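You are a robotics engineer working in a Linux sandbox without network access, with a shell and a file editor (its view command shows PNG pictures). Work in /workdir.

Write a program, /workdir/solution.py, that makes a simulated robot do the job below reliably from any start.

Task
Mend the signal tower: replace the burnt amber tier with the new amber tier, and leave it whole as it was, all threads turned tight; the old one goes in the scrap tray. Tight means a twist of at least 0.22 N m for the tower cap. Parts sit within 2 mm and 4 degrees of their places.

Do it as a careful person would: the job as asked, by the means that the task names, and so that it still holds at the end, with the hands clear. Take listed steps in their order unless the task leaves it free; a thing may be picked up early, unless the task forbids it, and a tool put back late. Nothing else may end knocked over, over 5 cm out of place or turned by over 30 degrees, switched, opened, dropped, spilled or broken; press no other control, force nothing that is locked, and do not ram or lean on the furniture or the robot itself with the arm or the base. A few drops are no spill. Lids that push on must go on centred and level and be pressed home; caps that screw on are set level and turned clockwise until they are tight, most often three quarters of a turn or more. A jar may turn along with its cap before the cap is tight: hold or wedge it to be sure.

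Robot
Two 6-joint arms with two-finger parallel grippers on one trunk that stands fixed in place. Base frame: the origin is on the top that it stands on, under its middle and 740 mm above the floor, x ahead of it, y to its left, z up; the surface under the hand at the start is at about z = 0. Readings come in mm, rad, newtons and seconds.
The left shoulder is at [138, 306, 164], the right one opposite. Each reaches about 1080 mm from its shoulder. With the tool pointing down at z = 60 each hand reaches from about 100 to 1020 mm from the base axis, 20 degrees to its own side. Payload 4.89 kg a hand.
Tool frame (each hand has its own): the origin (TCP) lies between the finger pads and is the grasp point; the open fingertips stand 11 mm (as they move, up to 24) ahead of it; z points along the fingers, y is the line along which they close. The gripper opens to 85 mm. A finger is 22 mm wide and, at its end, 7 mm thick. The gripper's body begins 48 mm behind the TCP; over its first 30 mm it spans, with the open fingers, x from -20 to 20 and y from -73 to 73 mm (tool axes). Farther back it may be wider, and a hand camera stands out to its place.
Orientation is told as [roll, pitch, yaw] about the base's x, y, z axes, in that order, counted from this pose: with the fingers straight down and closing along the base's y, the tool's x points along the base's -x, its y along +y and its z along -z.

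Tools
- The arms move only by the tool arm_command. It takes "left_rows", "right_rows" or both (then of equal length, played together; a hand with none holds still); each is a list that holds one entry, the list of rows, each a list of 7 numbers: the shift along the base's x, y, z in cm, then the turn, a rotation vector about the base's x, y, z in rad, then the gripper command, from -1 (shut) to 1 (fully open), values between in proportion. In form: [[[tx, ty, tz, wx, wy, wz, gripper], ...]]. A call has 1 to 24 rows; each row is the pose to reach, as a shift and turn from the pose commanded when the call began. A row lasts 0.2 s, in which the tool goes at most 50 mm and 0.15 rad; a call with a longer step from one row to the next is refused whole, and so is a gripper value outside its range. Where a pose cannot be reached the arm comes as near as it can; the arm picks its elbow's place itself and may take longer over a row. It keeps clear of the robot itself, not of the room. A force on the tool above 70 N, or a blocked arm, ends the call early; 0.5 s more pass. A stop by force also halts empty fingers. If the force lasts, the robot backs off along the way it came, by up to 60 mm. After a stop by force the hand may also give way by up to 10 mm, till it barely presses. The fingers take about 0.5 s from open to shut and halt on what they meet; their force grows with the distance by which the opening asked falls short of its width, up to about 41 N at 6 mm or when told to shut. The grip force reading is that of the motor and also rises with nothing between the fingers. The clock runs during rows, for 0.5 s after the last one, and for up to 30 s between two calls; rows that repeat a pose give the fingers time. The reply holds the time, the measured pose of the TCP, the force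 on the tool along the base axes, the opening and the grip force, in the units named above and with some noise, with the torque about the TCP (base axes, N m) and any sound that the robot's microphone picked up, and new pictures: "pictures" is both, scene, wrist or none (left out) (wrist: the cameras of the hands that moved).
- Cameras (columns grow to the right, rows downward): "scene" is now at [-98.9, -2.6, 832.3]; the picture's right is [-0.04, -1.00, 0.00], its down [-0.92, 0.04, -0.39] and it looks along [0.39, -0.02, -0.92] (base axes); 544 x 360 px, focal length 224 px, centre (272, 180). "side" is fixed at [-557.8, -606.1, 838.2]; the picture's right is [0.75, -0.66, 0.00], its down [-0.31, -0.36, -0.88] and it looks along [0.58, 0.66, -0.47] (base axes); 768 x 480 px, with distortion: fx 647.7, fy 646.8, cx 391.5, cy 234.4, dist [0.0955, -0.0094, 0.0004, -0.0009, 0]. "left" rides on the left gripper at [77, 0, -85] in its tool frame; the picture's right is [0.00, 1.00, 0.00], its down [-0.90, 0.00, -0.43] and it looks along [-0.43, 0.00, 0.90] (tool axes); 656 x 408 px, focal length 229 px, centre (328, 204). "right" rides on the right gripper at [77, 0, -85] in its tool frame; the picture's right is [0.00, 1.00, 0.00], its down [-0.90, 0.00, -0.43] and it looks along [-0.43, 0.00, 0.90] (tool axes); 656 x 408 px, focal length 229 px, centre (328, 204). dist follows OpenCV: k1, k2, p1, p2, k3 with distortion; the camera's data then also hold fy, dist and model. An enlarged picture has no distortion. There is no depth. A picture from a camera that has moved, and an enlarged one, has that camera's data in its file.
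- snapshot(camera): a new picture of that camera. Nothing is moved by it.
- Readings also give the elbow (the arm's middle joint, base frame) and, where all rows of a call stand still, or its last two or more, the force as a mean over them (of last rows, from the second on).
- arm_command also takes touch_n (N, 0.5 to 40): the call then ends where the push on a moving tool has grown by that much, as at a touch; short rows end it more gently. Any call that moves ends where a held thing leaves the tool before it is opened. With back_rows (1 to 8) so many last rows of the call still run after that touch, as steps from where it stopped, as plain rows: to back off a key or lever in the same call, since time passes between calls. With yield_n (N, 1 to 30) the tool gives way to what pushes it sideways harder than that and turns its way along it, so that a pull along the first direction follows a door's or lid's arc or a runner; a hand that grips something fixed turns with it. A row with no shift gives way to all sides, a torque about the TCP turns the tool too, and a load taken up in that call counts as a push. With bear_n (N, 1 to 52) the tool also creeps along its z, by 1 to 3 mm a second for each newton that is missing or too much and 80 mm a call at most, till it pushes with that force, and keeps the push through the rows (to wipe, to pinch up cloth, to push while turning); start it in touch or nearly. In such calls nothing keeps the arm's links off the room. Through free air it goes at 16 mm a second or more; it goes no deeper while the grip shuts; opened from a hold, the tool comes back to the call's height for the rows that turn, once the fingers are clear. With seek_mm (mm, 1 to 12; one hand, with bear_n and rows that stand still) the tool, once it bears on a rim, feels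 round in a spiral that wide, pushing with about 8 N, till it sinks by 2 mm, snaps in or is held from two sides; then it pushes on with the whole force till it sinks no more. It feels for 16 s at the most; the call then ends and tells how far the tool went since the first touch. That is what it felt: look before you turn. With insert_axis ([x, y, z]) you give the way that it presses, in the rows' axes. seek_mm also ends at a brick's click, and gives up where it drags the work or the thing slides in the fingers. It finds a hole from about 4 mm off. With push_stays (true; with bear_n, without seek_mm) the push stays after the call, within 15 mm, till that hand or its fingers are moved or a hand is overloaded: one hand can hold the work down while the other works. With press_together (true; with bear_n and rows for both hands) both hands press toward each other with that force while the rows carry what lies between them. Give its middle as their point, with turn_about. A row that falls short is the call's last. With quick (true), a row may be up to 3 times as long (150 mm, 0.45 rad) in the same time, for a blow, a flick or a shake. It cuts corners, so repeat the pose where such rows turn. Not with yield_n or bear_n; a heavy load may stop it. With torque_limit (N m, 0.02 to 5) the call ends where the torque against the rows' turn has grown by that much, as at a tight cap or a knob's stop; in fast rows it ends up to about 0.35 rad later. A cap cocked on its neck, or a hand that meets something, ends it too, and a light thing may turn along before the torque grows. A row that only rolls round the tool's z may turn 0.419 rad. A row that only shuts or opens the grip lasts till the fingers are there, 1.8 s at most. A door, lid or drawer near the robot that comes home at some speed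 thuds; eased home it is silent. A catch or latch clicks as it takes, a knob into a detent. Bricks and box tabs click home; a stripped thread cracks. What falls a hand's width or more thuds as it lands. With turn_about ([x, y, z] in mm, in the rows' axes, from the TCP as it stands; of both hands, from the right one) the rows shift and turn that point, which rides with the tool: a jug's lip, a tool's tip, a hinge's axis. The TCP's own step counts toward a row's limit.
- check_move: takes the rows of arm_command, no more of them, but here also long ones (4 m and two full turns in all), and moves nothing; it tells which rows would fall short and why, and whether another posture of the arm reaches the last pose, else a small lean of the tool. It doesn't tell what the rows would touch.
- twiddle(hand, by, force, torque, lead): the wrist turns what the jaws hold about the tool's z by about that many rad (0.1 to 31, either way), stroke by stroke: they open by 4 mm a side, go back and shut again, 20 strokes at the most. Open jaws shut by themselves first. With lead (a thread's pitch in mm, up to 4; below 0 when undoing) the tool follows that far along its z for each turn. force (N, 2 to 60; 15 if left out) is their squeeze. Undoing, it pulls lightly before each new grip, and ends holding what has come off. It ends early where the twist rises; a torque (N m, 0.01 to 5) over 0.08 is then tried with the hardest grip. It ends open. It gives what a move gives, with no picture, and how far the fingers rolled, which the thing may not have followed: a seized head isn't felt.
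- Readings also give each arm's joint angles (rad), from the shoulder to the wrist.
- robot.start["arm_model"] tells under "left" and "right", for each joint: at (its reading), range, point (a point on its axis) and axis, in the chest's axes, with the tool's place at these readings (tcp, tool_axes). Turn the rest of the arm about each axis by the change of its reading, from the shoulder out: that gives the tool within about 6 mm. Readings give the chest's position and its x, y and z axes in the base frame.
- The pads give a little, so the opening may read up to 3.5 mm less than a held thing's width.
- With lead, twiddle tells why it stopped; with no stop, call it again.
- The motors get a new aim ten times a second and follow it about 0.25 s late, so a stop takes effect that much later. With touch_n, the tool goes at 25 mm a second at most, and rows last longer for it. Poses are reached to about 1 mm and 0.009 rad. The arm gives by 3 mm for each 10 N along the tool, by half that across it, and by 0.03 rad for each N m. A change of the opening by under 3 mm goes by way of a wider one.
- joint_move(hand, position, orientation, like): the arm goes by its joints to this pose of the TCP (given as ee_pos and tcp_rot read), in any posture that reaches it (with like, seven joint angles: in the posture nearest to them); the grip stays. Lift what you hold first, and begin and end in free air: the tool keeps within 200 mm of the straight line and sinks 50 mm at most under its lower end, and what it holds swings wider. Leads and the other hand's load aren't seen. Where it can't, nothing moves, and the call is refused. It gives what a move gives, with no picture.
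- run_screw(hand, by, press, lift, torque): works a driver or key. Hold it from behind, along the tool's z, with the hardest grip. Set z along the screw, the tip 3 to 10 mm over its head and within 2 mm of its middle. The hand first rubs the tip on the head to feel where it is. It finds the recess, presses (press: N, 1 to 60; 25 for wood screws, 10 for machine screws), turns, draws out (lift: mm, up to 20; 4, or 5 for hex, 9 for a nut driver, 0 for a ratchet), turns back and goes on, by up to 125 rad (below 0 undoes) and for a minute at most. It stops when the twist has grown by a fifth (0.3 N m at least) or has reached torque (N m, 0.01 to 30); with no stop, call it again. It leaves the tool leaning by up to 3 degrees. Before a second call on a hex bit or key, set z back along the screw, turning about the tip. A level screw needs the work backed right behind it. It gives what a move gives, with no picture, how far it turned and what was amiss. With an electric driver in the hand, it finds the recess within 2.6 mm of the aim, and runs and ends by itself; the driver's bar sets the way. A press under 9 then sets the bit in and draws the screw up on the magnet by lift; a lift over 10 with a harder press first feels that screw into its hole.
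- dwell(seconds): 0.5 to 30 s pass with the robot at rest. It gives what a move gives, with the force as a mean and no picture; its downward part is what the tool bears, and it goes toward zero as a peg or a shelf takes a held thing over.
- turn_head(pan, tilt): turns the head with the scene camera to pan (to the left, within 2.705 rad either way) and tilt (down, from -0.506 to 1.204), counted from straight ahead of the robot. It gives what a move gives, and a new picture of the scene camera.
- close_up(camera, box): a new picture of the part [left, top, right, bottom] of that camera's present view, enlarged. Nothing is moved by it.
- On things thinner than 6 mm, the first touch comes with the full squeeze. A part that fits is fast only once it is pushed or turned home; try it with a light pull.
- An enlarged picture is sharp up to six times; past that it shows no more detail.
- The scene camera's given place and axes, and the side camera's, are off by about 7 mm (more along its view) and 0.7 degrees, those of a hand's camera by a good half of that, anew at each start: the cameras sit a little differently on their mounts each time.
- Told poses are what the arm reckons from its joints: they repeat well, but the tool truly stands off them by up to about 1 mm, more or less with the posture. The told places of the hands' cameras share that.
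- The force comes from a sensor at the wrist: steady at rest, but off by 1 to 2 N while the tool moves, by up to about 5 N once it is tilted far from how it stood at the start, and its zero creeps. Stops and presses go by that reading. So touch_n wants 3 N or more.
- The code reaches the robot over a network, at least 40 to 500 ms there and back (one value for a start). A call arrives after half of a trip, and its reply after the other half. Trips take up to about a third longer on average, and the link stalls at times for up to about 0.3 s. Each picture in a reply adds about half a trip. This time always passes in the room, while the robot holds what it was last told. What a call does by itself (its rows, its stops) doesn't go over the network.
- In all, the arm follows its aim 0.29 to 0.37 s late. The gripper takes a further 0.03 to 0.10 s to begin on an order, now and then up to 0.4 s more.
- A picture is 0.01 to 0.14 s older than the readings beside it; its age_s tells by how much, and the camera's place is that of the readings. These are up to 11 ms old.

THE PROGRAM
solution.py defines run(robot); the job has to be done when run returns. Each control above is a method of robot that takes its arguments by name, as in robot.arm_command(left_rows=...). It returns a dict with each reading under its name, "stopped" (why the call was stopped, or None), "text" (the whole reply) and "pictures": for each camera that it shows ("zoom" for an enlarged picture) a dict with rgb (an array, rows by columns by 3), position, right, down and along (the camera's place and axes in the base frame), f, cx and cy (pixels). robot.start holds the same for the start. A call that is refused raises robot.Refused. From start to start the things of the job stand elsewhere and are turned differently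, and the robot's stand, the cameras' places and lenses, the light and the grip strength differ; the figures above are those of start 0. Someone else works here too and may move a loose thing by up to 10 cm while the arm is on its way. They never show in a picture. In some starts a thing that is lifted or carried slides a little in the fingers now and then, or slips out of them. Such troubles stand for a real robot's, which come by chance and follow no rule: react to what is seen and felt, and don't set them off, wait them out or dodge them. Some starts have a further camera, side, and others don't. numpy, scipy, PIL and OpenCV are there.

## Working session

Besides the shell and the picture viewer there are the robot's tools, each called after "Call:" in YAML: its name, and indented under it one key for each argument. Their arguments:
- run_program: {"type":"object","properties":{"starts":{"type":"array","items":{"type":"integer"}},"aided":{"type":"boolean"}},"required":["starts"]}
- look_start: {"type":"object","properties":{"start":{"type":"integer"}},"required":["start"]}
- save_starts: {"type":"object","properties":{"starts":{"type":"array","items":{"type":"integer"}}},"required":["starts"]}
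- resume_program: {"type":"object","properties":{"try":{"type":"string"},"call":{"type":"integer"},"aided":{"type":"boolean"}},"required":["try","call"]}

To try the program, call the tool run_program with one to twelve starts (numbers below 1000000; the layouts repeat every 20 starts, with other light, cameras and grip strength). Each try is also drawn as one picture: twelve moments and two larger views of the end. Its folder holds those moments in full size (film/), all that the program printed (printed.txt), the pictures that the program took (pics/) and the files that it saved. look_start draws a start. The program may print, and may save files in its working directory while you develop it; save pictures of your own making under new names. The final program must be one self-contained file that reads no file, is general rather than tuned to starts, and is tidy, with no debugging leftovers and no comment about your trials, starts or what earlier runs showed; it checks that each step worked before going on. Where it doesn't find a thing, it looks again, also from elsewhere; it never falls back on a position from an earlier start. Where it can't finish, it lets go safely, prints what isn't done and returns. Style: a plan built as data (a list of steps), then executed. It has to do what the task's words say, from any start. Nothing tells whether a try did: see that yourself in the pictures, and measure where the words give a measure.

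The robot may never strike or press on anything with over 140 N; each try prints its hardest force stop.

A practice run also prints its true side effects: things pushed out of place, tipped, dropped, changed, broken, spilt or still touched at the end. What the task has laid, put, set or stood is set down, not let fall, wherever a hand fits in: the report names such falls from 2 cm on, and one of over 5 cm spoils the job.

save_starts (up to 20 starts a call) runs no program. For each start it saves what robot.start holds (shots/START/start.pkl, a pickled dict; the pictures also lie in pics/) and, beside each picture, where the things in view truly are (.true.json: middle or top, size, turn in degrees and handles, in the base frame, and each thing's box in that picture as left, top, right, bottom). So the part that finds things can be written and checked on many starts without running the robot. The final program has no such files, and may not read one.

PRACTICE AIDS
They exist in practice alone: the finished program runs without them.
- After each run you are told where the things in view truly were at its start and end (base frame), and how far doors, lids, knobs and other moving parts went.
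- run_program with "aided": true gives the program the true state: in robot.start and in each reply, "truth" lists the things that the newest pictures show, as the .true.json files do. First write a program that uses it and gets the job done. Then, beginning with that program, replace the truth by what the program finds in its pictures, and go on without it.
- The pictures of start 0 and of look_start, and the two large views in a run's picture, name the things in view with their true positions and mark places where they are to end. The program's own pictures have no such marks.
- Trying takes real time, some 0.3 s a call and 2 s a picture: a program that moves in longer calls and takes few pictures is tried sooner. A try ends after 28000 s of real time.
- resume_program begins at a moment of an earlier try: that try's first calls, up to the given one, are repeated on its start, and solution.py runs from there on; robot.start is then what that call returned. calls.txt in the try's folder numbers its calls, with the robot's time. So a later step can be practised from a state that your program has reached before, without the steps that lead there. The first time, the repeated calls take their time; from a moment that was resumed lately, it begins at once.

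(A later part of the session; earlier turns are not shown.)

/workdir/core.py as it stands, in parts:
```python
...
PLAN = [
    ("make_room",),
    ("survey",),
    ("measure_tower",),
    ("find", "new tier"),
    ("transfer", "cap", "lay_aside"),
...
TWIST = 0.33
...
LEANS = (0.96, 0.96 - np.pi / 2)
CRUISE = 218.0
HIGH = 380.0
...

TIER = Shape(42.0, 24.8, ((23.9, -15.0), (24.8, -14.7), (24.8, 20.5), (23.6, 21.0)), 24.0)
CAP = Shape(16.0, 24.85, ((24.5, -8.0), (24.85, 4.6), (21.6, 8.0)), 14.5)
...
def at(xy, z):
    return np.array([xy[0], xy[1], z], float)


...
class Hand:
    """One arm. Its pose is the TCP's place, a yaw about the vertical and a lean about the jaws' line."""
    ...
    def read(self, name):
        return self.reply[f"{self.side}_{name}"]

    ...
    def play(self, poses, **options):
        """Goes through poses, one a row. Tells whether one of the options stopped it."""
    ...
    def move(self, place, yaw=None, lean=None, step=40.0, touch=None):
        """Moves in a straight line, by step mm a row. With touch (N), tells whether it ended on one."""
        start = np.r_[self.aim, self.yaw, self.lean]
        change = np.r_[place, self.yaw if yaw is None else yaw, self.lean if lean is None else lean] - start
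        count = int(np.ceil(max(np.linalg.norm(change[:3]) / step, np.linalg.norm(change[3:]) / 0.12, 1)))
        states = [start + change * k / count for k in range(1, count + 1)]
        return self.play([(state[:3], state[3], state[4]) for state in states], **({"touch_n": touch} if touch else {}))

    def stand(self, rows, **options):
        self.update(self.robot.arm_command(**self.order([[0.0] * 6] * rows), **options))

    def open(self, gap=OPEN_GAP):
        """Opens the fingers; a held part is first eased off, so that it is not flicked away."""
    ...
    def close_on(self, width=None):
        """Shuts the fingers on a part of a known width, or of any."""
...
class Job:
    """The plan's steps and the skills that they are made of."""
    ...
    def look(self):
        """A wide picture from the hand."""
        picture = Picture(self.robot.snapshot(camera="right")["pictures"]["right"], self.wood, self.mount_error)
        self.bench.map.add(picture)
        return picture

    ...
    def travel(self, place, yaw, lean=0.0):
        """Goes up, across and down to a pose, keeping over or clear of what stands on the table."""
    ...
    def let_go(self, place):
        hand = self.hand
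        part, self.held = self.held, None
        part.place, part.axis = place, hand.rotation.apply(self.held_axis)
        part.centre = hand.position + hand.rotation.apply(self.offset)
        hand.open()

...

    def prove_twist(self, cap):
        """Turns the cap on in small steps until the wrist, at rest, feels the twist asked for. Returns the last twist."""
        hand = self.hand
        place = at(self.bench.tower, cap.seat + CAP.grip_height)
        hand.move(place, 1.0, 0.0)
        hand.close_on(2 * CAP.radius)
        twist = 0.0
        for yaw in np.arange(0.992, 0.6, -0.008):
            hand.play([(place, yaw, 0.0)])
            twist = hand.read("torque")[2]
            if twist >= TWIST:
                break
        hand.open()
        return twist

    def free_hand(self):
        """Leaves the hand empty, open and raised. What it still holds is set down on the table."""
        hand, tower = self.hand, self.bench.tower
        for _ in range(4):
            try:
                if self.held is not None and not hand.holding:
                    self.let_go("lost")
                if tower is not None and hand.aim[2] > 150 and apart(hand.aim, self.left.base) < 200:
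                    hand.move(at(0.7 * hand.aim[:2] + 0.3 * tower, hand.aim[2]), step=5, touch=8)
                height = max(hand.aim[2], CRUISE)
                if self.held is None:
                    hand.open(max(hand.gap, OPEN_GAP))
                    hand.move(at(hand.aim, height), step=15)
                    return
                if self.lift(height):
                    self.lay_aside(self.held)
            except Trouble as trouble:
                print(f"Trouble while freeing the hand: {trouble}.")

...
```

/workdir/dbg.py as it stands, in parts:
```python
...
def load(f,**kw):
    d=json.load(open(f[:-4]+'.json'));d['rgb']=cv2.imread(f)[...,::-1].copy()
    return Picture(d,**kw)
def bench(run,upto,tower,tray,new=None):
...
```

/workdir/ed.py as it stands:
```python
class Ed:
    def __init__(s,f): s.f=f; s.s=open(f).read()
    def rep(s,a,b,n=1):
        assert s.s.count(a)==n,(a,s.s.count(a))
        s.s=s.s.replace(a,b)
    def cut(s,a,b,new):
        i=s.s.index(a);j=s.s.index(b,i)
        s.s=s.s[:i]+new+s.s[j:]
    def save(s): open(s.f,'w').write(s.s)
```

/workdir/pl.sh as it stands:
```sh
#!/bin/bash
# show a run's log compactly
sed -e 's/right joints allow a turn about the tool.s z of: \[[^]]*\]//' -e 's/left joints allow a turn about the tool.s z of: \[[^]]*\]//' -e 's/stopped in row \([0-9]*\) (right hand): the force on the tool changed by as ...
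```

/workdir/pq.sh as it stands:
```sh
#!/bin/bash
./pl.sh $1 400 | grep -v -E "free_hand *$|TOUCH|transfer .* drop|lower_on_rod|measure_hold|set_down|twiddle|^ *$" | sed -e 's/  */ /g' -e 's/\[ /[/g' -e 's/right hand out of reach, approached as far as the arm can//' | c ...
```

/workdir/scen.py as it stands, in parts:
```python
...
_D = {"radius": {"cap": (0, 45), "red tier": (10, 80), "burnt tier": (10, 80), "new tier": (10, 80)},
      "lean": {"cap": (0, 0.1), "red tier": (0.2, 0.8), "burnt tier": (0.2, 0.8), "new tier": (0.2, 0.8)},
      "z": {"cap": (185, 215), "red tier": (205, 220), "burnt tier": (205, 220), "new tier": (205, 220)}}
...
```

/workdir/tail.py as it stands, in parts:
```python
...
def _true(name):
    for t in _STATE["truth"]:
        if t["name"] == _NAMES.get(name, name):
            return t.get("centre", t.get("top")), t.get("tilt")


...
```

```bash
cd /workdir && for r in runs/019_*; do echo "$r: $(grep -E '^Trouble|^Stopped' $r/printed.txt | tr '\n' ' ')"; done; ./pq.sh 019_start104 170 | sed -n 3,40p; tail -22 runs/019_start102/calls.txt | tr '\n' ';'
```

```text
runs/019_start100: 
runs/019_start101: 
runs/019_start102: 
runs/019_start103: Trouble with the red tier: the part slipped out of the fingers. 
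runs/019_start104: Trouble with the new tier: the part slipped out of the fingers. Trouble with the new tier: the part slipped out of the fingers. 
runs/019_start105: 
runs/019_start106: Trouble with the red tier: the red tier did not come to rest where it should. 
runs/019_start107: 
runs/019_start108: 
runs/019_start109: Trouble with the cap: the fingers did not close on the part. 
[24 t47] find new tier -> None ([12.8, 264.7, 21. ]), None)
[24 t47] transfer cap lay_aside
[46 t171] transfer red tier lay_aside
 [49 t178] grasp red tier ([225.1 100.3 151. ], 0.000, 0.000) 49.600
[60 t200] transfer burnt tier scrap
 [63 t204] grasp burnt tier ([225.1 100.3 115. ], 0.000, 0.000) 49.600
 [78 t233] lies_in_tray burnt tier -> True (Tray(centre=[229.9, -150.2]), heading=(1.5730055057839418)), None)
[78 t233] transfer new tier stack
 [82 t238] sight new tier [12.8 264.7] -> True ([7.8, 255.7, 21. ]), [0., 0., 100.]), 'z 100 yaw 0.00', None)
 [83 t238] grasp new tier [[7.8, 255.7, 45. ]), (0.0), 0.0] 49.600
 #88 arm_command [200.2 162.4 217.8] F [-0.1, 0.0, -0.2] gap 0.0 heard: thud | stopped in row 10 (right hand): the held thing left the tool; the commanded pose is now the
Trouble with the new tier: the part slipped out of the fingers.
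 [93 t255] on_tower new tier -> None None
 [101 t264] sight new tier [108. 265.] -> True ([113.6, 274.6, 20.9]), [0., 0., -100.]), 'z 100 yaw 0.00', None)
 [102 t264] turn_over new tier -> False 
 [106 t264] fetch new tier [[113.6, 274.6, 44.9]), (-0.26179938779915), 0.0]
 [107 t267] grasp new tier [[113.6, 274.6, 44.9]), (-0.26179938779915), 0.0]
 #114 arm_command [459.6 -180.3 218.4] F [-0.3, -0.2, 0.4] gap 0.0 heard: thud | stopped in row 21 (right hand): the held thing left the tool; the commanded pose is now t
Trouble with the new tier: the part slipped out of the fingers.
 [124 t299] sight new tier [442.8 -159.2] -> True ([447.8, -164.6, 21. ]), [0., 0., -100.]), 'z 100 yaw 0.00', None)
 [127 t301] grasp new tier ([446.8 -162.7 24.5], 2.094, 0.960) 49.600
 [141 t334] turn_over new tier -> True 
 [146 t342] sight new tier [447.6 -164.6] -> True ([445.6, -165.9, 24.5]), [-51., 86., 0.]), 'z 100 yaw 0.00', None)
 [149 t344] grasp new tier ([443.3 -162.1 26.8], 2.108, 0.960) 49.600
 [163 t377] turn_over new tier -> True 
 [168 t385] sight new tier [445.9 -165.4] -> True ([446.6, -165.6, 20.9]), [0., 0., 100.]), 'z 100 yaw 0.00', None)
 [169 t385] grasp new tier [[446.6, -165.6, 44.9]), (0.0), 0.0] 49.600
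 [187 t423] on_tower new tier -> Match([225. 100.6 91.2] ax [-0. 0. 100.] ov 0.90 sup 1.59) None
[187 t423] transfer red tier stack
 [192 t428] sight red tier [330.6 15.3] -> True ([330.9, 15.8, 20.7]), [0., 0., 100.]), 'z 100 yaw -0.00', None)
 [193 t428] grasp red tier [[330.9, 15.8, 44.7]), (0.0), 0.0] 49.600
 [210 t459] on_tower red tier -> Match([225.3 101. 126.7] ax [0. 0. 100.] ov 0.94 sup 1.73) None
[210 t459] transfer cap screw_on
 [215 t464] sight cap [235. 235.] -> True ([235.5, 235.5, 8. ]), [0., 0., 100.]), 'z 100 yaw 0.00', None)
 [216 t464] grasp cap [[235.5, 235.5, 23. ]), (0.0), 0.0] 49.700
 [236 t591] prove_twist cap -> 0.560 
 [241 t598] on_tower cap -> Match([225.2 100.5 155.8] ax [-0. 0. 100.] ov 0.97 sup 0.87) None
The cap bears a twist of 0.56 N m.
140 367.8 s arm_command;141 369.3 s arm_command;142 370.8 s arm_command;143 372.1 s arm_command;144 436.9 s twiddle;145 462.2 s twiddle;146 464.2 s arm_command;147 465.8 s arm_command;148 467.1 s arm_command;149 468.4 s arm_command;150 469.7 s arm_command;151 471.1 s arm_command;152 472.7 s arm_command;153 474.1 s arm_command;154 475.5 s arm_command;155 478.9 s arm_command;156 480.2 s arm_command;157 480.5 s close_up;158 482.1 s arm_command;159 484.4 s arm_command;160 484.7 s snapshot;161 486.8 s arm_command;
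```

View /workdir/runs/019_start104/film.png

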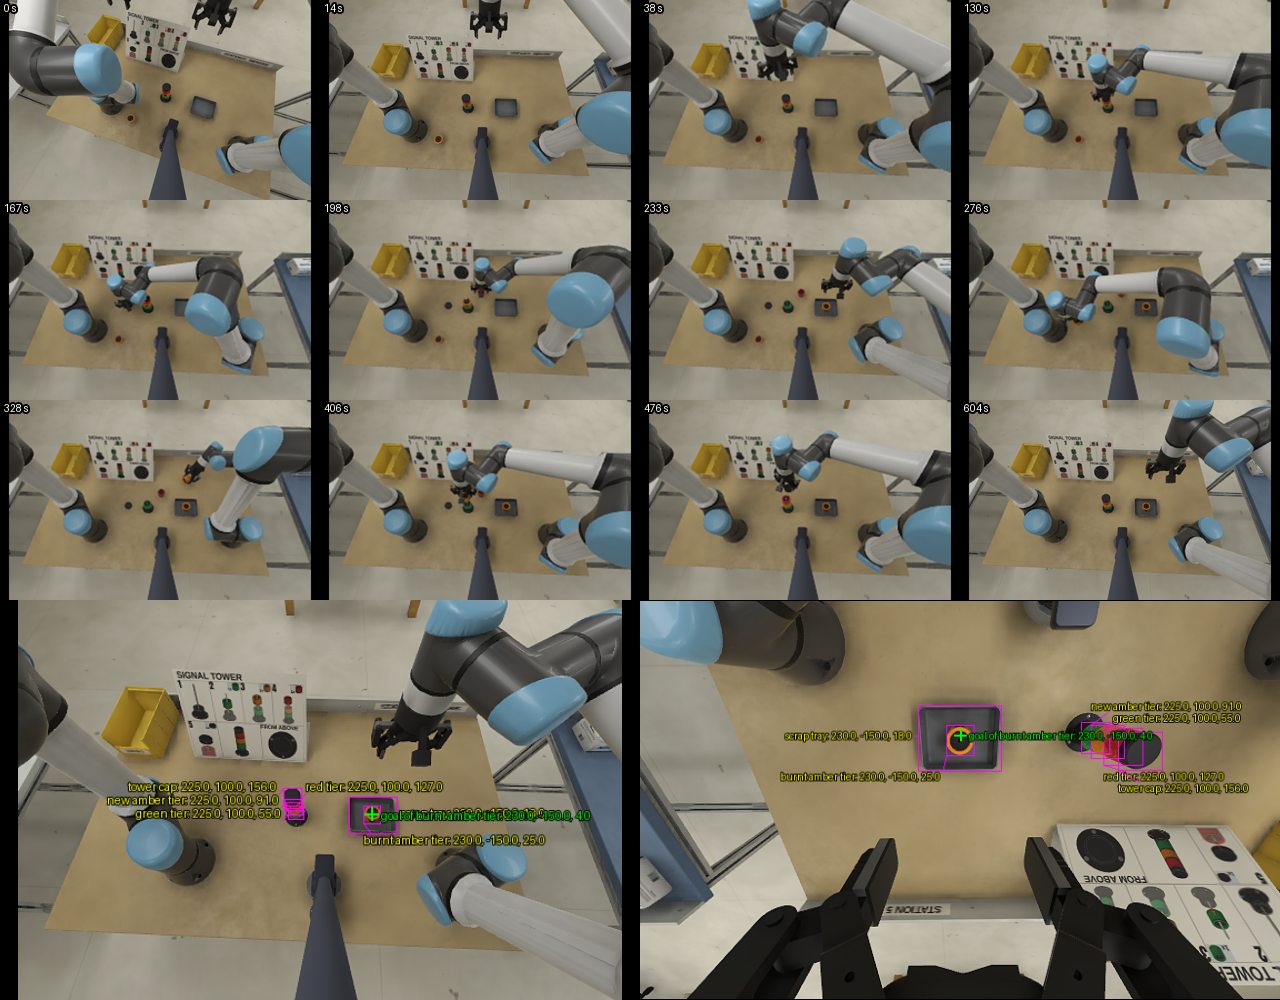

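```bash
cd /workdir && ./pl.sh 019_start106 170 | awk '/transfer red tier lay_aside/,/transfer burnt/' | head -20; ./pl.sh 019_start106 170 | grep -E "measure_hold"; cat > exp.py <<'E'

def run(robot):
    hand = Hand(robot, "right")
    hand.gap = 72.0
    place = np.array([225.0, -0.3, 170.5])
    hand.move(place, 1.0, 0.0)
    hand.close_on(2 * CAP.radius)
    print("closed", hand.read("torque"), hand.read("tcp_rot"))
    for rep in range(2):
        for yaw in np.arange(0.996, 0.9, -0.004):
            hand.play([(place, yaw, 0.0)])
            t = hand.reply["text"]
            print("%.3f" % yaw, "%.4f" % hand.yaw, hand.read("torque"), hand.read("joint angles")[-1], [l for l in t.split("\n") if "heard" in l])
            if hand.read("torque")[2] > (0.33 if rep == 0 else 1.2):
                break
        hand.open()
        hand.move(place, 1.0, 0.0)
        hand.close_on(2 * CAP.radius)
        print("closed", hand.read("torque"), hand.read("tcp_rot"))
    hand.open()
    hand.move(at(place, 220))
E
cat core.py exp.py > solution.py
```

```text
[37 t157] transfer red tier lay_aside
  [40 t163] grasp red tier ([324.4 149.4 151. ], 0.000, 0.000) 49.600
  [44 t171] set_down [220. 235.] 0.000 0.000
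      #47 arm_command [220.4 235.4  59.7] F [-0.4, -0.5, 0.4] gap 48.5 TOUCH row 12
Trouble with the red tier: the red tier did not come to rest where it should.
  [47 t178] free_hand 
    [50 t186] set_down [205. 110.] 0.000 0.000
      #54 arm_command [205.1 109.8  59.4] F [-0.5, 0.3, 0.4] gap 48.5 TOUCH row 14
  [61 t205] sight red tier [205.  109.8] -> True ([205.2, 109.6,  20.6]), [  0.,   0., 100.]), 'z 100 yaw -0.00', None)
  [62 t205] grasp red tier [[205.2, 109.6,  44.6]), (0.0), 0.0] 49.600
  [65 t211] set_down [220. 235.] 0.000 0.000
      #70 arm_command [219.3 235.2  49.6] F [-0.2, -0.3, 0.0] gap 48.5 TOUCH row 10
[73 t226] transfer burnt tier scrap
  [103 t277] measure_hold new tier -> None ('off', [ -0.8,  -0.8, -25.4]), 'lean 0.00', 'at', [352.6, 114.6, 188.2]), None)
  [127 t323] measure_hold red tier -> None ('off', [ -0.1,  -0.4, -23.8]), 'lean 0.00', 'at', [353.3, 114.2, 189. ]), None)
  [151 t365] measure_hold cap -> None ('off', [ -0.2,  -0.6, -15.4]), 'lean 0.00', 'at', [369. , 142.9, 175.7]), None)
```

Call:
resume_program:
  try: "019_start102"
  call: 145

```text
start 102: the program ran to its end; ended at 520 s after 40 calls; force stops 0; side effects: none; picture: runs/020_start102/film.png
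truly, at the start (base frame, mm): green tier middle [225.0, 0.0, 55.0], turned -90.0 degrees; new amber tier middle [236.0, 89.0, 21.0], turned -57.0 degrees; red tier middle [225.0, 0.0, 127.0], turned -90.0 degrees; tower cap middle [225.0, 0.0, 156.0], turned -90.0 degrees; burnt amber tier middle [225.0, 0.0, 91.0], turned -90.0 degrees; scrap tray top [230.0, -250.0, 4.0], turned -90.0 degrees; leaflet middle [501.0, 150.0, 133.0], turned -81.0 degrees
truly, at the end (base frame, mm): green tier middle [225.0, 0.0, 55.0], turned -91.0 degrees; new amber tier middle [226.0, 0.0, 91.0], turned -58.0 degrees; red tier middle [225.0, 0.0, 127.0], turned -111.0 degrees; tower cap middle [225.0, 0.0, 156.0], turned 88.0 degrees; burnt amber tier middle [230.0, -250.0, 25.0], turned -90.0 degrees; scrap tray top [230.0, -250.0, 4.0], turned -90.0 degrees; scrap tray middle [230.0, -250.0, 18.0], turned -90.0 degrees; leaflet middle [501.0, 150.0, 133.0], turned -81.0 degrees
closed [0.33, 0.44, 0.03] [-0.002, 0.002, 1.005]
0.996 1.0070 [0.12, 0.17, -0.29] -0.112 []
0.992 1.0040 [-0.1, -0.1, 0.12] -0.11 []
0.988 1.0000 [-0.4, -0.47, 0.66] -0.105 []
closed [-0.16, -0.22, -0.2] [0.002, -0.004, 0.995]
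0.996 0.9950 [-0.01, 0.14, -0.24] -0.099 []
0.992 0.9930 [0.39, 0.55, 0.13] -0.099 []
0.988 0.9930 [-0.34, -0.48, 0.07] -0.099 []
0.984 0.9880 [0.37, 0.33, 0.57] -0.094 []
0.980 0.9830 [-0.36, -0.5, 0.57] -0.089 []
0.976 0.9780 [0.36, 0.39, 0.59] -0.082 []
0.972 0.9740 [0.36, 0.48, 0.7] -0.079 []
0.968 0.9680 [0.03, -0.15, 0.08] -0.075 []
0.964 0.9650 [0.44, 0.51, 0.49] -0.073 []
0.960 0.9600 [-0.48, -0.46, 0.47] -0.066 []
0.956 0.9570 [-0.32, -0.42, 0.59] -0.063 []
0.952 0.9510 [0.42, 0.5, 0.67] -0.058 []
0.948 0.9490 [-0.19, -0.3, -0.04] -0.056 []
0.944 0.9460 [-0.47, -0.38, 0.87] -0.052 []
0.940 0.9400 [-0.49, -0.47, 0.62] -0.047 []
0.936 0.9360 [-0.46, -0.49, 0.77] -0.042 []
0.932 0.9320 [-0.3, -0.29, 0.95] -0.038 []
0.928 0.9280 [-0.02, -0.08, 0.06] -0.035 []
0.924 0.9230 [0.35, 0.36, -0.03] -0.03 []
0.920 0.9190 [0.16, 0.14, -0.04] -0.026 []
0.916 0.9160 [0.36, 0.35, 0.48] -0.021 []
0.912 0.9130 [-0.26, -0.24, -0.02] -0.017 []
0.908 0.9100 [-0.13, 0.07, 0.89] -0.012 []
0.904 0.9040 [-0.54, -0.37, 0.67] -0.009 []
closed [0.15, 0.42, 0.6] [-0.003, -0.003, 0.985]
```

```bash
cd /workdir && cat > exp.py <<'E'

def run(robot):
    hand = Hand(robot, "right")
    hand.gap = 72.0
    print(robot.start["text"][-600:])
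    place = np.array([324.4, 149.4, 170.5])
    hand.move(place, 1.0, 0.0)
    hand.close_on(2 * CAP.radius)
    print("closed", hand.read("torque"), hand.read("force"), hand.read("finger_force"))
    for k in range(3):
        r = robot.dwell(seconds=1); print("dwell", r["right_torque"], r["right_force"], r["right_tcp_rot"])
    print(r["text"])
    for yaw in np.arange(0.996, 0.95, -0.004):
        hand.play([(place, yaw, 0.0)])
        out = [hand.read("torque")]
        for k in range(3):
            out.append(robot.dwell(seconds=0.5)["right_torque"])
        print("%.3f" % yaw, "%.4f" % hand.yaw, out, hand.read("force"))
    hand.open()
    hand.move(at(place, 220))
E
cat core.py exp.py > solution.py
```

```text
(no output)
```

Call:
resume_program:
  try: "019_start106"
  call: 159

```text
start 106: the program ran to its end; ended at 540 s after 56 calls; force stops 0; side effects: none; picture: runs/021_start106/film.png
truly, at the start (base frame, mm): green tier middle [325.0, 150.0, 55.0], turned -90.0 degrees; new amber tier middle [280.0, 45.0, 21.0], turned -57.0 degrees; red tier middle [325.0, 150.0, 127.0], turned -90.0 degrees; tower cap middle [325.0, 150.0, 156.0], turned -90.0 degrees; burnt amber tier middle [325.0, 150.0, 91.0], turned -90.0 degrees; scrap tray top [330.0, -100.0, 4.0], turned -90.0 degrees; leaflet middle [596.0, 384.0, 133.0], turned -81.0 degrees; scrap tray middle [330.0, -100.0, 18.0], turned -90.0 degrees
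truly, at the end (base frame, mm): green tier middle [325.0, 150.0, 55.0], turned -90.0 degrees; new amber tier middle [325.0, 150.0, 91.0], turned 1.0 degrees; red tier middle [325.0, 150.0, 127.0], turned -90.0 degrees; tower cap middle [325.0, 150.0, 156.0], turned 81.0 degrees; burnt amber tier middle [331.0, -100.0, 25.0], turned -90.0 degrees; scrap tray top [330.0, -100.0, 4.0], turned -90.0 degrees; scrap tray middle [330.0, -100.0, 18.0], turned -90.0 degrees; leaflet middle [596.0, 384.0, 133.0], turned -81.0 degrees
 twist at the wrist rose to the torque asked for
closed [-0.3, -0.55, 0.2] [1.7, 1.3, 1.3] 36.7
dwell [0.31, 0.52, -0.31] [3.9, -0.7, 1.6] [-0.007, 0.0, 0.998]
dwell [0.28, 0.55, -0.29] [1.8, 0.1, 0.0] [-0.009, 0.002, 0.996]
dwell [-0.38, -0.63, 0.06] [-0.8, 0.6, -0.6] [-0.003, 0.002, 0.997]
clock: 479.1
left_ee_pos: [-95.1, 874.4, 449.6]
left_tcp_rot: [-0.002, 0.0, 1.988]
left_force: [-0.2, 0.5, -0.3]
left_mean force: [-0.28, 0.38, -0.63]
left_torque: [-0.09, -0.03, -0.02]
left_finger_gap: 85.2
left_finger_force: 0.0
left_joint angles: [-2.183, -0.042, 0.0, 1.346, 1.306, 1.569, -0.195]
left_elbow: [76.2, 410.2, 588.8]
right_ee_pos: [324.8, 149.5, 170.2]
right_tcp_rot: [-0.003, 0.002, 0.997]
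right_force: [-0.8, 0.6, -0.6]
right_mean force: [-0.2, 0.18, -0.02]
right_torque: [-0.38, -0.63, 0.06]
right_finger_gap: 49.5
right_finger_force: 36.6
right_joint angles: [0.922, 0.365, 0.0, 1.595, 1.958, 1.574, -0.073]
right_elbow: [146.0, -295.0, 560.9]
chest position: [0.1, -0.1, 164.1]
chest axes: [[1.0, 0.0, 0.0], [0.0, 1.0, 0.0], [0.0, 0.0, 1.0]]
head pan, tilt: [0.049, 1.15]
0.996 0.9950 [[-0.36, -0.59, -0.12], [-0.26, -0.53, -0.18], [0.08, -0.13, 0.11], [0.25, 0.41, -0.49]] [-1.1, -0.4, -0.5]
0.992 0.9950 [[-0.11, -0.34, 0.23], [0.21, 0.34, -0.02], [-0.33, -0.64, 0.19], [-0.35, -0.62, 0.01]] [1.8, 0.6, -0.2]
0.988 0.9910 [[-0.26, -0.52, -0.07], [-0.3, -0.62, 0.19], [0.24, 0.24, -0.04], [-0.22, -0.69, 0.05]] [4.4, -0.1, -0.5]
0.984 0.9840 [[0.03, -0.26, -0.12], [-0.04, 0.07, -0.28], [0.32, 0.25, -0.02], [-0.34, -0.61, -0.11]] [5.3, -0.2, -0.2]
0.980 0.9820 [[0.24, 0.49, -0.38], [0.05, -0.3, 0.14], [0.28, 0.46, -0.39], [0.4, 0.55, -0.26]] [5.1, -0.4, -0.9]
0.976 0.9770 [[-0.04, -0.18, -0.02], [0.34, 0.55, -0.29], [0.31, 0.49, -0.2], [-0.29, -0.69, 0.09]] [4.3, -1.0, -0.4]
0.972 0.9670 [[0.31, 0.32, -0.41], [0.23, 0.32, -0.53], [-0.26, -0.54, -0.26], [-0.26, -0.6, 0.11]] [4.9, -1.0, -0.6]
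0.968 0.9640 [[0.23, 0.35, -0.46], [-0.18, -0.41, -0.37], [0.23, 0.48, -0.38], [-0.28, -0.67, 0.0]] [4.5, -0.1, -0.2]
0.964 0.9640 [[0.21, 0.41, -0.18], [-0.16, -0.58, -0.22], [0.07, 0.02, -0.43], [0.18, 0.13, 0.04]] [4.9, 1.0, -0.7]
0.960 0.9640 [[-0.09, -0.21, -0.25], [0.4, 0.49, -0.36], [0.1, 0.0, -0.39], [-0.29, -0.6, -0.26]] [5.2, -0.1, -0.6]
0.956 0.9580 [[0.24, 0.42, -0.08], [-0.22, -0.55, 0.19], [-0.23, -0.36, 0.12], [-0.27, -0.58, 0.12]] [4.5, 0.6, -0.5]
0.952 0.9510 [[-0.14, -0.67, -0.13], [0.25, 0.43, -0.45], [0.22, 0.34, -0.14], [0.08, 0.07, 0.09]] [4.0, -3.1, -0.2]
```

```bash
cd /workdir && ls runs | head -24 | tr '\n' ' '; grep -l -i -E "torque|twist" runs/00*/printed.txt runs/010*/printed.txt; for r in runs/00[2-9]* runs/010*; do echo "== $r $(wc -l < $r/printed.txt)"; grep -i -E "torque|twist| T \[" $r/printed.txt | cut -c1-200 | tail -4; done 2>/dev/null | head -70; python3 - <<'E'
import json,glob
f=sorted(glob.glob('/workdir/shots/0/pics/*.true.json')+glob.glob('/workdir/shots/0/*.true.json'))
print(f[:2]); d=json.load(open(f[0])); print([t for t in (d if isinstance(d,list) else d.get('things',d)) if 'cap' in str(t)])
E
```

```text
002_start1 003_start1 004_start1 005_start1 006_start1 007_start1 008_start1 009_start1 010_start0 010_start1 010_start4 011_start0 011_start13 011_start15 011_start18 011_start2 011_start3 011_start5 011_start6 011_start7 011_start8 012_start10 012_start11 012_start12 runs/002_start1/printed.txt
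runs/003_start1/printed.txt
runs/004_start1/printed.txt
runs/007_start1/printed.txt
== runs/002_start1 24
dict_keys(['stopped', 'text', 'clock', 'left_ee_pos', 'left_tcp_rot', 'left_force', 'left_torque', 'left_finger_gap', 'left_finger_force', 'left_joint angles', 'left_elbow', 'right_ee_pos', 'right_tcp
== runs/003_start1 59
go t 42.0 [275.0, -0.3, 171.6] [0.004, 0.003, 0.007] F [0.3, 0.2, -0.1] T [-0.02, 0.04, 0.02] gap 66.1 0.1 q [0.808, 0.002, 0.0, 2.033, 2.037, 1.566, 0.801] None
grip t 45.6 [274.6, -0.1, 172.4] [0.004, 0.002, 0.007] F [0.2, 0.4, -0.3] T [0.01, 0.04, -0.01] gap 49.6 25.1 q [0.808, 0.002, 0.0, 2.032, 2.033, 1.566, 0.801] None
left_torque: [-0.03, 0.01, 0.0]
right_torque: [0.0, -0.01, 0.0]
== runs/004_start1 15
grip t 174.9 [290.3, -17.1, 209.6] [0.012, -0.002, -2.458] F [0.1, 0.0, 0.0] T [-0.01, 0.0, 0.0] gap 70.5 0.1 q [0.764, -0.051, 0.0, 1.977, 1.923, 1.583, -3.061] None
go t 176.4 [290.3, -17.1, 209.6] [0.012, -0.002, -2.458] F [-0.2, 0.4, -0.1] T [-0.06, -0.04, 0.01] gap 70.5 0.1 q [0.764, -0.051, 0.0, 1.977, 1.923, 1.583, -3.061] None
go t 178.6 [289.6, -16.0, 209.7] [0.012, -0.002, -2.458] F [0.2, 0.0, 0.5] T [0.01, 0.03, -0.01] gap 70.5 0.0 q [0.768, -0.049, 0.0, 1.976, 1.923, 1.583, -3.058] None
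go t 181.6 [288.9, -15.1, 209.8] [0.017, 0.005, -2.449] F [0.1, 0.6, 0.3] T [-0.09, 0.0, -0.01] gap 70.5 0.0 q [0.773, -0.051, 0.0, 1.979, 1.932, 1.588, -3.061] None
== runs/005_start1 33
go t 246.0 [280.7, -249.9, 54.6] [0.002, -0.004, 0.007] F [0.3, 0.3, 1.5] T [-0.02, -0.04, 0.0] gap 48.4 25.0 q [0.154, -0.342, 0.0, 2.667, 2.327, 1.569, 0.147] stopped in row 1 (right hand): the forc
grip t 248.8 [280.6, -249.9, 54.6] [0.002, -0.002, 0.007] F [0.0, 0.3, 0.1] T [-0.05, 0.0, 0.0] gap 66.1 0.1 q [0.154, -0.342, 0.0, 2.667, 2.327, 1.569, 0.147] None
go t 251.2 [279.3, -249.7, 220.0] [-0.005, 0.005, -0.001] F [-0.3, 0.2, -0.2] T [-0.02, -0.05, 0.0] gap 66.1 0.0 q [0.161, -0.611, 0.0, 2.309, 1.693, 1.576, 0.164] None
go t 254.1 [275.6, -0.5, 184.7] [-0.002, -0.002, -0.004] F [-0.2, 0.3, 0.1] T [-0.04, -0.05, 0.0] gap 65.5 0.1 q [0.808, -0.01, 0.0, 2.009, 1.998, 1.573, 0.812] None
== runs/006_start1 29
go t 316.9 [420.5, -280.1, 215.5] [-0.004, 0.003, 0.002] F [-0.4, 0.3, -0.8] T [-0.05, -0.06, 0.0] gap 48.4 24.2 q [0.019, -0.264, 0.0, 2.136, 1.869, 1.574, 0.017] None
go t 320.0 [276.0, 0.0, 214.6] [0.002, 0.002, 0.0] F [0.3, -0.2, -0.2] T [0.03, 0.04, 0.0] gap 48.4 24.3 q [0.806, -0.038, 0.0, 1.953, 1.913, 1.567, 0.806] None
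go t 321.6 [277.7, 0.2, 203.1] [0.0, -0.007, 0.0] F [0.0, 0.0, 0.5] T [-0.02, -0.01, 0.0] gap 48.4 25.0 q [0.808, -0.028, 0.0, 1.976, 1.953, 1.574, 0.806] None
go t 326.0 [276.5, 0.4, 193.9] [0.0, 0.005, 0.0] F [-1.2, 0.3, 1.0] T [-0.02, 0.02, 0.0] gap 48.4 24.3 q [0.806, -0.017, 0.0, 1.988, 1.967, 1.567, 0.806] stopped in row 13 (right hand): the force on t
== runs/007_start1 21
go t 362.8 [275.6, 0.2, 179.7] [0.0, 0.002, 0.0] F [-0.5, 0.0, -0.2] T [0.01, -0.07, 0.0] gap 49.6 24.6 q [0.808, -0.005, 0.0, 2.016, 2.011, 1.569, 0.808] None
go t 368.5 [275.1, -0.2, 171.2] [0.0, 0.0, 0.0] F [0.3, 0.1, 0.7] T [-0.02, -0.04, 0.0] gap 49.6 24.3 q [0.81, 0.005, 0.0, 2.032, 2.035, 1.571, 0.81] stopped in row 11 (right hand): the force on the t
['clock: 401.9', 'right_ee_pos: [275.8, 0.1, 170.0]', 'right_tcp_rot: [-0.004, 0.002, 0.288]', 'right_force: [-0.5, -0.1, 0.2]', 'right_mean force: [-0.08, -0.19, 0.29]', 'right_torque: [0.01, -0.09, 
['clock: 469.1', 'right_ee_pos: [274.7, -0.4, 169.6]', 'right_tcp_rot: [0.002, 0.0, 0.567]', 'right_force: [0.1, -0.6, 0.2]', 'right_mean force: [0.15, -0.28, 0.29]', 'right_torque: [0.08, 0.0, -0.01]
== runs/008_start1 40
go t 472.2 [275.3, -0.0, 170.1] [0.003, 0.002, 1.499] F [-0.2, -0.2, 0.3] T [0.02, -0.02, -0.02] gap 69.9 0.1 q [0.808, 0.007, 0.0, 2.03, 2.035, 1.569, -0.691] None
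grip t 474.4 [275.1, -0.0, 170.4] [0.0, 0.0, 1.501] F [0.4, 0.4, 0.2] T [-0.05, -0.43, 0.08] gap 49.6 25.0 q [0.81, 0.005, 0.0, 2.032, 2.039, 1.571, -0.691] None
== runs/009_start1 105
gol t 545.2 [418.1, -150.2, 26.4] [-0.007, -0.609, 0.1] F [-0.6, 2.0, 0.9] T [-0.27, -0.01, -0.15] gap 49.6 24.9 q [0.457, 0.391, 0.0, 2.583, 3.552, 1.78, 0.298] stopped in row 7 (right hand): the for
grip t 548.1 [418.1, -150.2, 26.4] [-0.007, -0.609, 0.098] F [-0.7, 1.9, 0.0] T [-0.24, -0.08, -0.14] gap 78.3 0.0 q [0.457, 0.393, 0.0, 2.583, 3.552, 1.78, 0.298] None
gol t 550.0 [417.4, -149.9, 96.7] [0.004, -0.609, 0.101] F [-0.8, 1.5, -0.7] T [-0.2, -0.15, -0.13] gap 78.3 0.2 q [0.452, 0.099, 0.0, 2.555, 3.238, 1.765, 0.291] None
gol t 552.6 [420.1, -150.3, 119.7] [0.0, -0.005, 0.1] F [0.0, 0.1, -0.1] T [-0.01, -0.01, 0.0] gap 78.3 0.0 q [0.342, 0.021, 0.0, 2.169, 2.196, 1.573, 0.243] None
== runs/010_start0 360
== runs/010_start1 276
== runs/010_start4 287
['/workdir/shots/0/pics/000_left.true.json', '/workdir/shots/0/pics/000_right.true.json']
[{'name': 'tower cap', 'centre': [275.0, 150.0, 156.0], 'size': [50.0, 50.0, 16.0], 'yaw': -90.0, 'tilt': 0, 'foot_top_z': [148.0, 164.0]}]
```

```bash
cd /workdir && cut -c1-125 runs/008_start1/printed.txt | head -40; tail -20 runs/008_start1/solution.py; grep -o "'right_torque[^']*'\|'stopped[^']*'\|'fingers rolled[^']*'" runs/007_start1/printed.txt | tr '\n' ' '; grep -h "prove_twist" runs/01[0-9]*/printed.txt | cut -c1-60 | awk '{print $NF}' | tr '\n' ' '
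```

```text
go t 472.2 [275.3, -0.0, 170.1] [0.003, 0.002, 1.499] F [-0.2, -0.2, 0.3] T [0.02, -0.02, -0.02] gap 69.9 0.1 q [0.808, 0.007
grip t 474.4 [275.1, -0.0, 170.4] [0.0, 0.0, 1.501] F [0.4, 0.4, 0.2] T [-0.05, -0.43, 0.08] gap 49.6 25.0 q [0.81, 0.005, 0.
0 1.457 [-0.06, -0.16, 0.51] [1.3, 1.1, 0.2] None []
   TRUE red tier [275.0, 0.0, 127.0] -90.0 0
   TRUE tower cap [275.0, 0.0, 156.0] -120.0 0
1 1.394 [0.09, 0.29, 0.47] [1.2, -0.3, 0.3] None []
2 1.334 [-0.05, -0.32, 0.37] [0.7, 0.8, 0.2] None []
3 1.271 [0.02, 0.0, 0.43] [-0.5, -0.1, 0.9] None []
   TRUE red tier [275.0, 0.0, 127.0] -90.0 0
   TRUE tower cap [275.0, 0.0, 156.0] -120.0 0
4 1.209 [0.17, 0.35, 0.28] [1.0, -1.3, 0.3] None []
5 1.157 [-0.07, -0.36, 0.41] [0.4, 0.0, 0.0] None []
6 1.084 [0.13, 0.34, -0.15] [1.4, -1.1, -0.2] None []
   TRUE red tier [275.0, 0.0, 127.0] -90.0 0
   TRUE tower cap [275.0, 0.0, 156.0] -120.0 0
7 1.044 [0.09, 0.08, 0.76] [1.2, -0.5, 0.0] None []
8 0.983 [0.12, 0.1, 0.59] [0.7, -0.1, 0.1] None []
9 0.922 [0.09, -0.01, 0.63] [0.5, -0.2, -0.2] None []
   TRUE red tier [275.0, 0.0, 127.0] -90.0 0
   TRUE tower cap [275.0, 0.0, 156.0] -121.0 0
10 0.857 [0.35, 0.36, 0.3] [1.1, -1.6, 0.1] None []
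11 0.796 [0.17, 0.1, 0.52] [0.0, -0.7, 0.2] None []
12 0.724 [-0.34, -0.24, 0.15] [0.2, 0.3, 0.1] None []
   TRUE red tier [275.0, 0.0, 127.0] -90.0 0
   TRUE tower cap [275.0, 0.0, 156.0] -121.0 0
13 0.675 [-0.22, -0.18, 0.32] [0.3, -0.4, 1.2] None []
14 0.614 [0.15, 0.15, 0.22] [0.4, -1.2, 1.0] None []
15 0.55 [-0.21, -0.12, 0.25] [0.1, -0.1, 0.7] None []
   TRUE red tier [275.0, 0.0, 127.0] -90.0 0
   TRUE tower cap [275.0, 0.0, 156.0] -121.0 0
16 0.494 [0.39, 0.24, 0.39] [0.3, -0.7, 0.1] None []
17 0.445 [-0.44, -0.1, 0.65] [0.6, -0.2, 1.0] None []
18 0.387 [-0.43, -0.12, 0.79] [0.9, 1.3, 0.3] None []
   TRUE red tier [275.0, 0.0, 127.0] -90.0 0
   TRUE tower cap [275.0, 0.0, 156.0] -123.0 0
19 0.314 [0.39, 0.08, 0.45] [1.1, -2.0, 0.2] None []
20 0.258 [0.23, -0.02, 0.5] [0.0, -0.7, 0.5] None []
21 0.196 [0.01, -0.03, 0.49] [0.7, 0.4, 0.4] None []
   TRUE red tier [275.0, 0.0, 127.0] -90.0 0
   TRUE tower cap [275.0, 0.0, 156.0] -124.0 0
        t=k/n;a=a0+(a1-a0)*t;r=r0+(r1-r0)*t
        q=np.array([*(b+r*np.array([np.cos(a),np.sin(a)])),z0+(460-z0)*min(1,3*t)])
        rows.append(list((q-L.p)/10)+[0,0,(a-a0),1])
    L.cmd(rows,quick=True);L.show('park')

def brief(r):
    print([l for l in r['text'].split('\n') if not l.startswith(('left','chest','head','right_elb','right_joint'))])
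def tr(robot,*names):
    for t in robot.snapshot(camera='right')['truth']:
        if t['name'] in names: print('   TRUE',t['name'],t.get('centre'),t['yaw'],t.get('tilt'))
def run(robot):
    A=Arm(robot,'right')
    A.r=robot.dwell(seconds=0.5)
    A.g=grip_for(70)
    A.go([275,0,170],1.5)
    A.grip(-1,3)
    for i in range(22):
        A.cmd([[0,0,0,0,0,-0.03,-1],[0,0,0,0,0,-0.06,-1],[0,0,0,0,0,-0.06,-1]])
        print(i,A.r['right_tcp_rot'][2],A.r['right_torque'],A.r['right_force'],A.r['stopped'],[l for l in A.r['text'].split('\n') if 'sound' in l or 'heard' in l])
        if i%3==0: tr(robot,'tower cap','red tier')
'right_torque: [-0.05, -0.02, 0.01]' 'stopped in row 4 (right hand): it sank and bears again, or is held from two sides; the commanded pose is now the measured one' 'right_torque: [0.01, -0.09, 0.0]' 'fingers rolled: 6.004' 'right_torque: [0.08, 0.0, -0.01]' 'fingers rolled: 12.828' 'stopped: the twist at the wrist rose to the torque asked for' 0.590 0.400 0.400 0.470 0.500 0.480 0.470 0.510 0.430 0.390 0.400 0.550 0.590 0.400 0.470 0.600 0.770 0.570 0.410 0.390 0.490 0.830 0.560 0.560 0.480 0.340 0.520 0.650 0.540 
```

```bash
cd /workdir && cat > exp.py <<'E'

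def run(robot):
    hand = Hand(robot, "right")
    hand.gap = 72.0
    def cap():
        for t in robot.close_up(camera="right", box=[228,150,428,300])["truth"]:
            if t["name"] == "tower cap": return t["yaw"], t["centre"][2]
    place = np.array([324.6, 149.6, 170.5])
    hand.move(place, 0.5, 0.0)
    print("before", cap(), hand.read("torque"))
    hand.close_on(2 * CAP.radius)
    yaws = list(np.arange(0.53, 1.12, 0.03)) + list(np.arange(1.07, 0.1, -0.03))
    for k, yaw in enumerate(yaws):
        hand.play([(place, yaw, 0.0)])
        print("%.2f" % yaw, "%.3f" % hand.yaw, hand.read("torque"), cap() if k % 2 == 0 else "")
    hand.open()
    print("after", cap())
    hand.move(at(place, 220))
E
cat core.py exp.py > solution.py
```

```text
(no output)
```

Call:
resume_program:
  try: "019_start106"
  call: 159
  aided: true

```text
start 106: the program ran to its end; ended at 550 s after 87 calls; force stops 0; side effects: none; picture: runs/022_start106/film.png
truly, at the start (base frame, mm): green tier middle [325.0, 150.0, 55.0], turned -90.0 degrees; new amber tier middle [280.0, 45.0, 21.0], turned -57.0 degrees; red tier middle [325.0, 150.0, 127.0], turned -90.0 degrees; tower cap middle [325.0, 150.0, 156.0], turned -90.0 degrees; burnt amber tier middle [325.0, 150.0, 91.0], turned -90.0 degrees; scrap tray top [330.0, -100.0, 4.0], turned -90.0 degrees; leaflet middle [596.0, 384.0, 133.0], turned -81.0 degrees; scrap tray middle [330.0, -100.0, 18.0], turned -90.0 degrees
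truly, at the end (base frame, mm): green tier middle [325.0, 150.0, 55.0], turned -90.0 degrees; new amber tier middle [325.0, 150.0, 91.0], turned 0.0 degrees; red tier middle [325.0, 150.0, 127.0], turned -90.0 degrees; tower cap middle [325.0, 150.0, 156.0], turned 73.0 degrees; burnt amber tier middle [331.0, -100.0, 25.0], turned -90.0 degrees; scrap tray top [330.0, -100.0, 4.0], turned -90.0 degrees; scrap tray middle [330.0, -100.0, 18.0], turned -90.0 degrees; leaflet middle [596.0, 384.0, 133.0], turned -81.0 degrees
before (80.0, 156.0) [-0.06, -0.04, -0.03]
0.53 0.513 [0.41, 0.09, -0.34] (81.0, 156.0)
0.56 0.551 [0.42, 0.26, -0.37] 
0.59 0.590 [-0.24, -0.39, -0.17] (85.0, 156.0)
0.62 0.618 [-0.49, -0.58, -0.25] 
0.65 0.646 [0.01, 0.03, -0.56] (87.0, 156.0)
0.68 0.677 [0.26, 0.19, -0.51] 
0.71 0.710 [0.25, 0.3, -0.49] (90.0, 156.0)
0.74 0.745 [0.31, 0.03, -0.46] 
0.77 0.773 [-0.53, -0.56, -0.22] (94.0, 156.0)
0.80 0.801 [0.3, 0.31, -0.38] 
0.83 0.836 [0.4, 0.57, -0.35] (97.0, 156.0)
0.86 0.858 [-0.46, -0.52, 0.0] 
0.89 0.892 [0.02, -0.02, -0.08] (100.0, 156.0)
0.92 0.921 [-0.15, -0.31, -0.25] 
0.95 0.948 [-0.08, 0.01, -0.28] (103.0, 156.0)
0.98 0.983 [0.22, 0.11, -0.27] 
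1.01 1.007 [-0.2, -0.7, -0.2] (107.0, 156.0)
1.04 1.043 [0.18, 0.08, -0.09] 
1.07 1.070 [-0.09, -0.43, -0.03] (110.0, 156.0)
1.10 1.103 [0.19, 0.04, -0.22] 
1.07 1.082 [-0.15, -0.23, 0.14] (111.0, 156.0)
1.04 1.049 [-0.19, -0.3, 0.13] 
1.01 1.017 [-0.04, 0.0, -0.06] (108.0, 156.0)
0.98 0.983 [0.07, 0.22, 0.03] 
0.95 0.950 [0.05, 0.02, -0.01] (104.0, 156.0)
0.92 0.928 [0.19, 0.27, 0.18] 
0.89 0.892 [0.08, 0.21, 0.15] (101.0, 156.0)
0.86 0.858 [-0.02, -0.23, 0.3] 
0.83 0.833 [-0.22, -0.52, 0.24] (98.0, 156.0)
0.80 0.803 [0.31, 0.24, 0.15] 
0.77 0.771 [-0.38, -0.52, 0.18] (95.0, 156.0)
0.74 0.743 [0.06, -0.01, 0.24] 
0.71 0.712 [-0.25, -0.24, 0.3] (92.0, 156.0)
0.68 0.681 [0.23, 0.08, 0.3] 
0.65 0.651 [-0.28, -0.41, 0.36] (91.0, 156.0)
0.62 0.619 [0.04, -0.15, 0.44] 
0.59 0.593 [0.07, -0.09, 0.44] (90.0, 156.0)
0.56 0.560 [0.18, 0.15, 0.1] 
0.53 0.532 [0.18, -0.07, 0.47] (88.0, 156.0)
0.50 0.501 [-0.4, -0.4, 0.49] 
0.47 0.471 [-0.64, -0.43, 0.38] (85.0, 156.0)
0.44 0.442 [0.68, 0.38, 0.06] 
0.41 0.408 [-0.14, 0.08, 0.13] (83.0, 156.0)
0.38 0.382 [0.73, 0.3, 0.23] 
0.35 0.353 [-0.84, -0.38, 0.56] (80.0, 156.0)
0.32 0.319 [-0.84, -0.29, 0.6] 
0.29 0.293 [-0.82, -0.09, 0.67] (77.0, 156.0)
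0.26 0.265 [0.64, -0.06, 0.55] 
0.23 0.239 [0.5, 0.02, 0.64] (75.0, 156.0)
0.20 0.204 [0.44, 0.0, 0.79] 
0.17 0.178 [-0.29, -0.05, 0.8] (74.0, 156.0)
0.14 0.145 [-0.22, -0.04, 0.84] 
0.11 0.100 [0.05, 0.01, 0.34] (73.0, 156.0)
after (73.0, 156.0)
```

```bash
cd /workdir && head -14 runs/022_start106/printed.txt
```

```text
before (80.0, 156.0) [-0.06, -0.04, -0.03]
0.53 0.513 [0.41, 0.09, -0.34] (81.0, 156.0)
0.56 0.551 [0.42, 0.26, -0.37] 
0.59 0.590 [-0.24, -0.39, -0.17] (85.0, 156.0)
0.62 0.618 [-0.49, -0.58, -0.25] 
0.65 0.646 [0.01, 0.03, -0.56] (87.0, 156.0)
0.68 0.677 [0.26, 0.19, -0.51] 
0.71 0.710 [0.25, 0.3, -0.49] (90.0, 156.0)
0.74 0.745 [0.31, 0.03, -0.46] 
0.77 0.773 [-0.53, -0.56, -0.22] (94.0, 156.0)
0.80 0.801 [0.3, 0.31, -0.38] 
0.83 0.836 [0.4, 0.57, -0.35] (97.0, 156.0)
0.86 0.858 [-0.46, -0.52, 0.0] 
0.89 0.892 [0.02, -0.02, -0.08] (100.0, 156.0)
```

```bash
cd /workdir && python3 - <<'E'
import re,glob,numpy as np
for f in sorted(glob.glob('runs/01[1-9]*/printed.txt')):
    t=open(f).read(); out=[]
    for m in re.finditer(r"measure_hold (\w+)[^\n]*?array\(\[([^\]]*)\]\), 'lean ([-\d.]+)",t):
        o=np.array([float(v) for v in m.group(2).split(',')]); s=o[2]+(14.5 if m.group(1)=='cap' else 24)
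        if abs(s)>2.5 or abs(o[0])>2.5: out.append('%s x%.1f z%.1f lean%s'%(m.group(1),o[0],s,m.group(3)))
    for m in re.finditer(r"set_down \[[^\]]*\] [-\d.]+ 0.000\n(?:[^\n]*\n){0,6}? *#\d+ arm_command \[([^\]]*)\][^\n]*changed by",t):
        z=float(m.group(1).split()[2])
        if not (20<z<25.5 or 42<z<51): out.append('touch %.1f'%z)
    n=len(re.findall('slipped',t))-len(re.findall('INJECTED',t))
    if out or n: print(f[5:-12],'slips',n,out)
E
```

```text
012_start17 slips 2 []
012_start9 slips 1 []
017_start0 slips 1 []
017_start12 slips 1 []
017_start2 slips 4 ['touch 25.9', 'touch 32.1', 'touch 32.3']
018_start0 slips 5 ['touch 27.2', 'touch 26.6', 'touch 27.7']
018_start2 slips 0 ['touch 32.7']
019_start101 slips 0 ['touch 25.9']
019_start103 slips 1 ['cap x-0.3 z-7.4 lean0.00', 'touch 25.5', 'touch 53.8', 'touch 26.4']
019_start104 slips 2 ['cap x-0.0 z-7.6 lean-0.02', 'touch 27.7']
019_start105 slips 0 ['touch 25.5']
019_start106 slips 0 ['touch 59.7', 'touch 59.4']
019_start107 slips 0 ['touch 25.8']
019_start108 slips 0 ['touch 52.6']
019_start109 slips 0 ['touch 25.7']
```

```bash
cd /workdir && cat > e3.py <<'E'
from ed import Ed
e=Ed('core.py')
e.rep('(23.6, 21.0)), 24.0)','(23.6, 21.0)), 21.5)')
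e.rep('CRUISE = 218.0','CRUISE = 220.0')
e.cut('    def prove_twist(self, cap):','    def free_hand(self):','''    def prove_twist(self, cap):
        """Turns the cap on in small steps until the wrist feels the twist asked for. Returns the twist reached.

        Single readings jitter while the fingers hold something fixed, so the last few are averaged.
        """
        hand = self.hand
        place = at(self.bench.tower, cap.seat + CAP.grip_height)
        hand.move(place, 1.0, 0.0)
        zero = hand.read("torque")[2]
        hand.close_on(2 * CAP.radius)
        twists = []
        for yaw in np.arange(0.97, 0.2, -0.03):
            hand.play([(place, yaw, 0.0)])
            twists = twists[-4:] + [hand.read("torque")[2] - zero]
            if len(twists) == 5 and np.mean(twists) >= TWIST:
                break
        hand.open()
        return np.mean(twists)

''')
e.save()
E
python3 e3.py && cat > d3.py <<'E'
SEED = 3
_D["radius"]["cap"] = (0, 9); _D["z"]["cap"] = (183, 200); _D["lean"]["cap"] = (0, 0.05)


def _drop_in_tray(self, part):
    xy = self.bench.tray.centre + _D["rng"].uniform(-45, 45, 2)
    self.travel(at(xy, 205), 0.0, 0.3)
    self.hand.gap, self.hand.holding = 70.0, 0.0
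    self.hand.stand(4)
    self.let_go("lost")
    self.free_hand()
    self.look()
    print("=== DROPPED over tray", _true(part.name))


Job.drop_in_tray = _drop_in_tray
PLAN[4:] = ([("transfer", "cap", "drop")] * 4 + PLAN[4:6] + [("transfer", "burnt tier", "drop_in_tray")] + PLAN[6:9]
            + [("transfer", "cap", "drop")] + PLAN[9:])
E
cat core.py tail.py scen.py d3.py > solution.py && python3 -c "import solution; print(solution.PLAN)"
```

```text
[('make_room',), ('survey',), ('measure_tower',), ('find', 'new tier'), ('transfer', 'cap', 'drop'), ('transfer', 'cap', 'drop'), ('transfer', 'cap', 'drop'), ('transfer', 'cap', 'drop'), ('transfer', 'cap', 'lay_aside'), ('transfer', 'red tier', 'lay_aside'), ('transfer', 'burnt tier', 'drop_in_tray'), ('transfer', 'burnt tier', 'scrap'), ('transfer', 'new tier', 'stack'), ('transfer', 'red tier', 'stack'), ('transfer', 'cap', 'drop'), ('transfer', 'cap', 'screw_on'), ('inspect',)]
```

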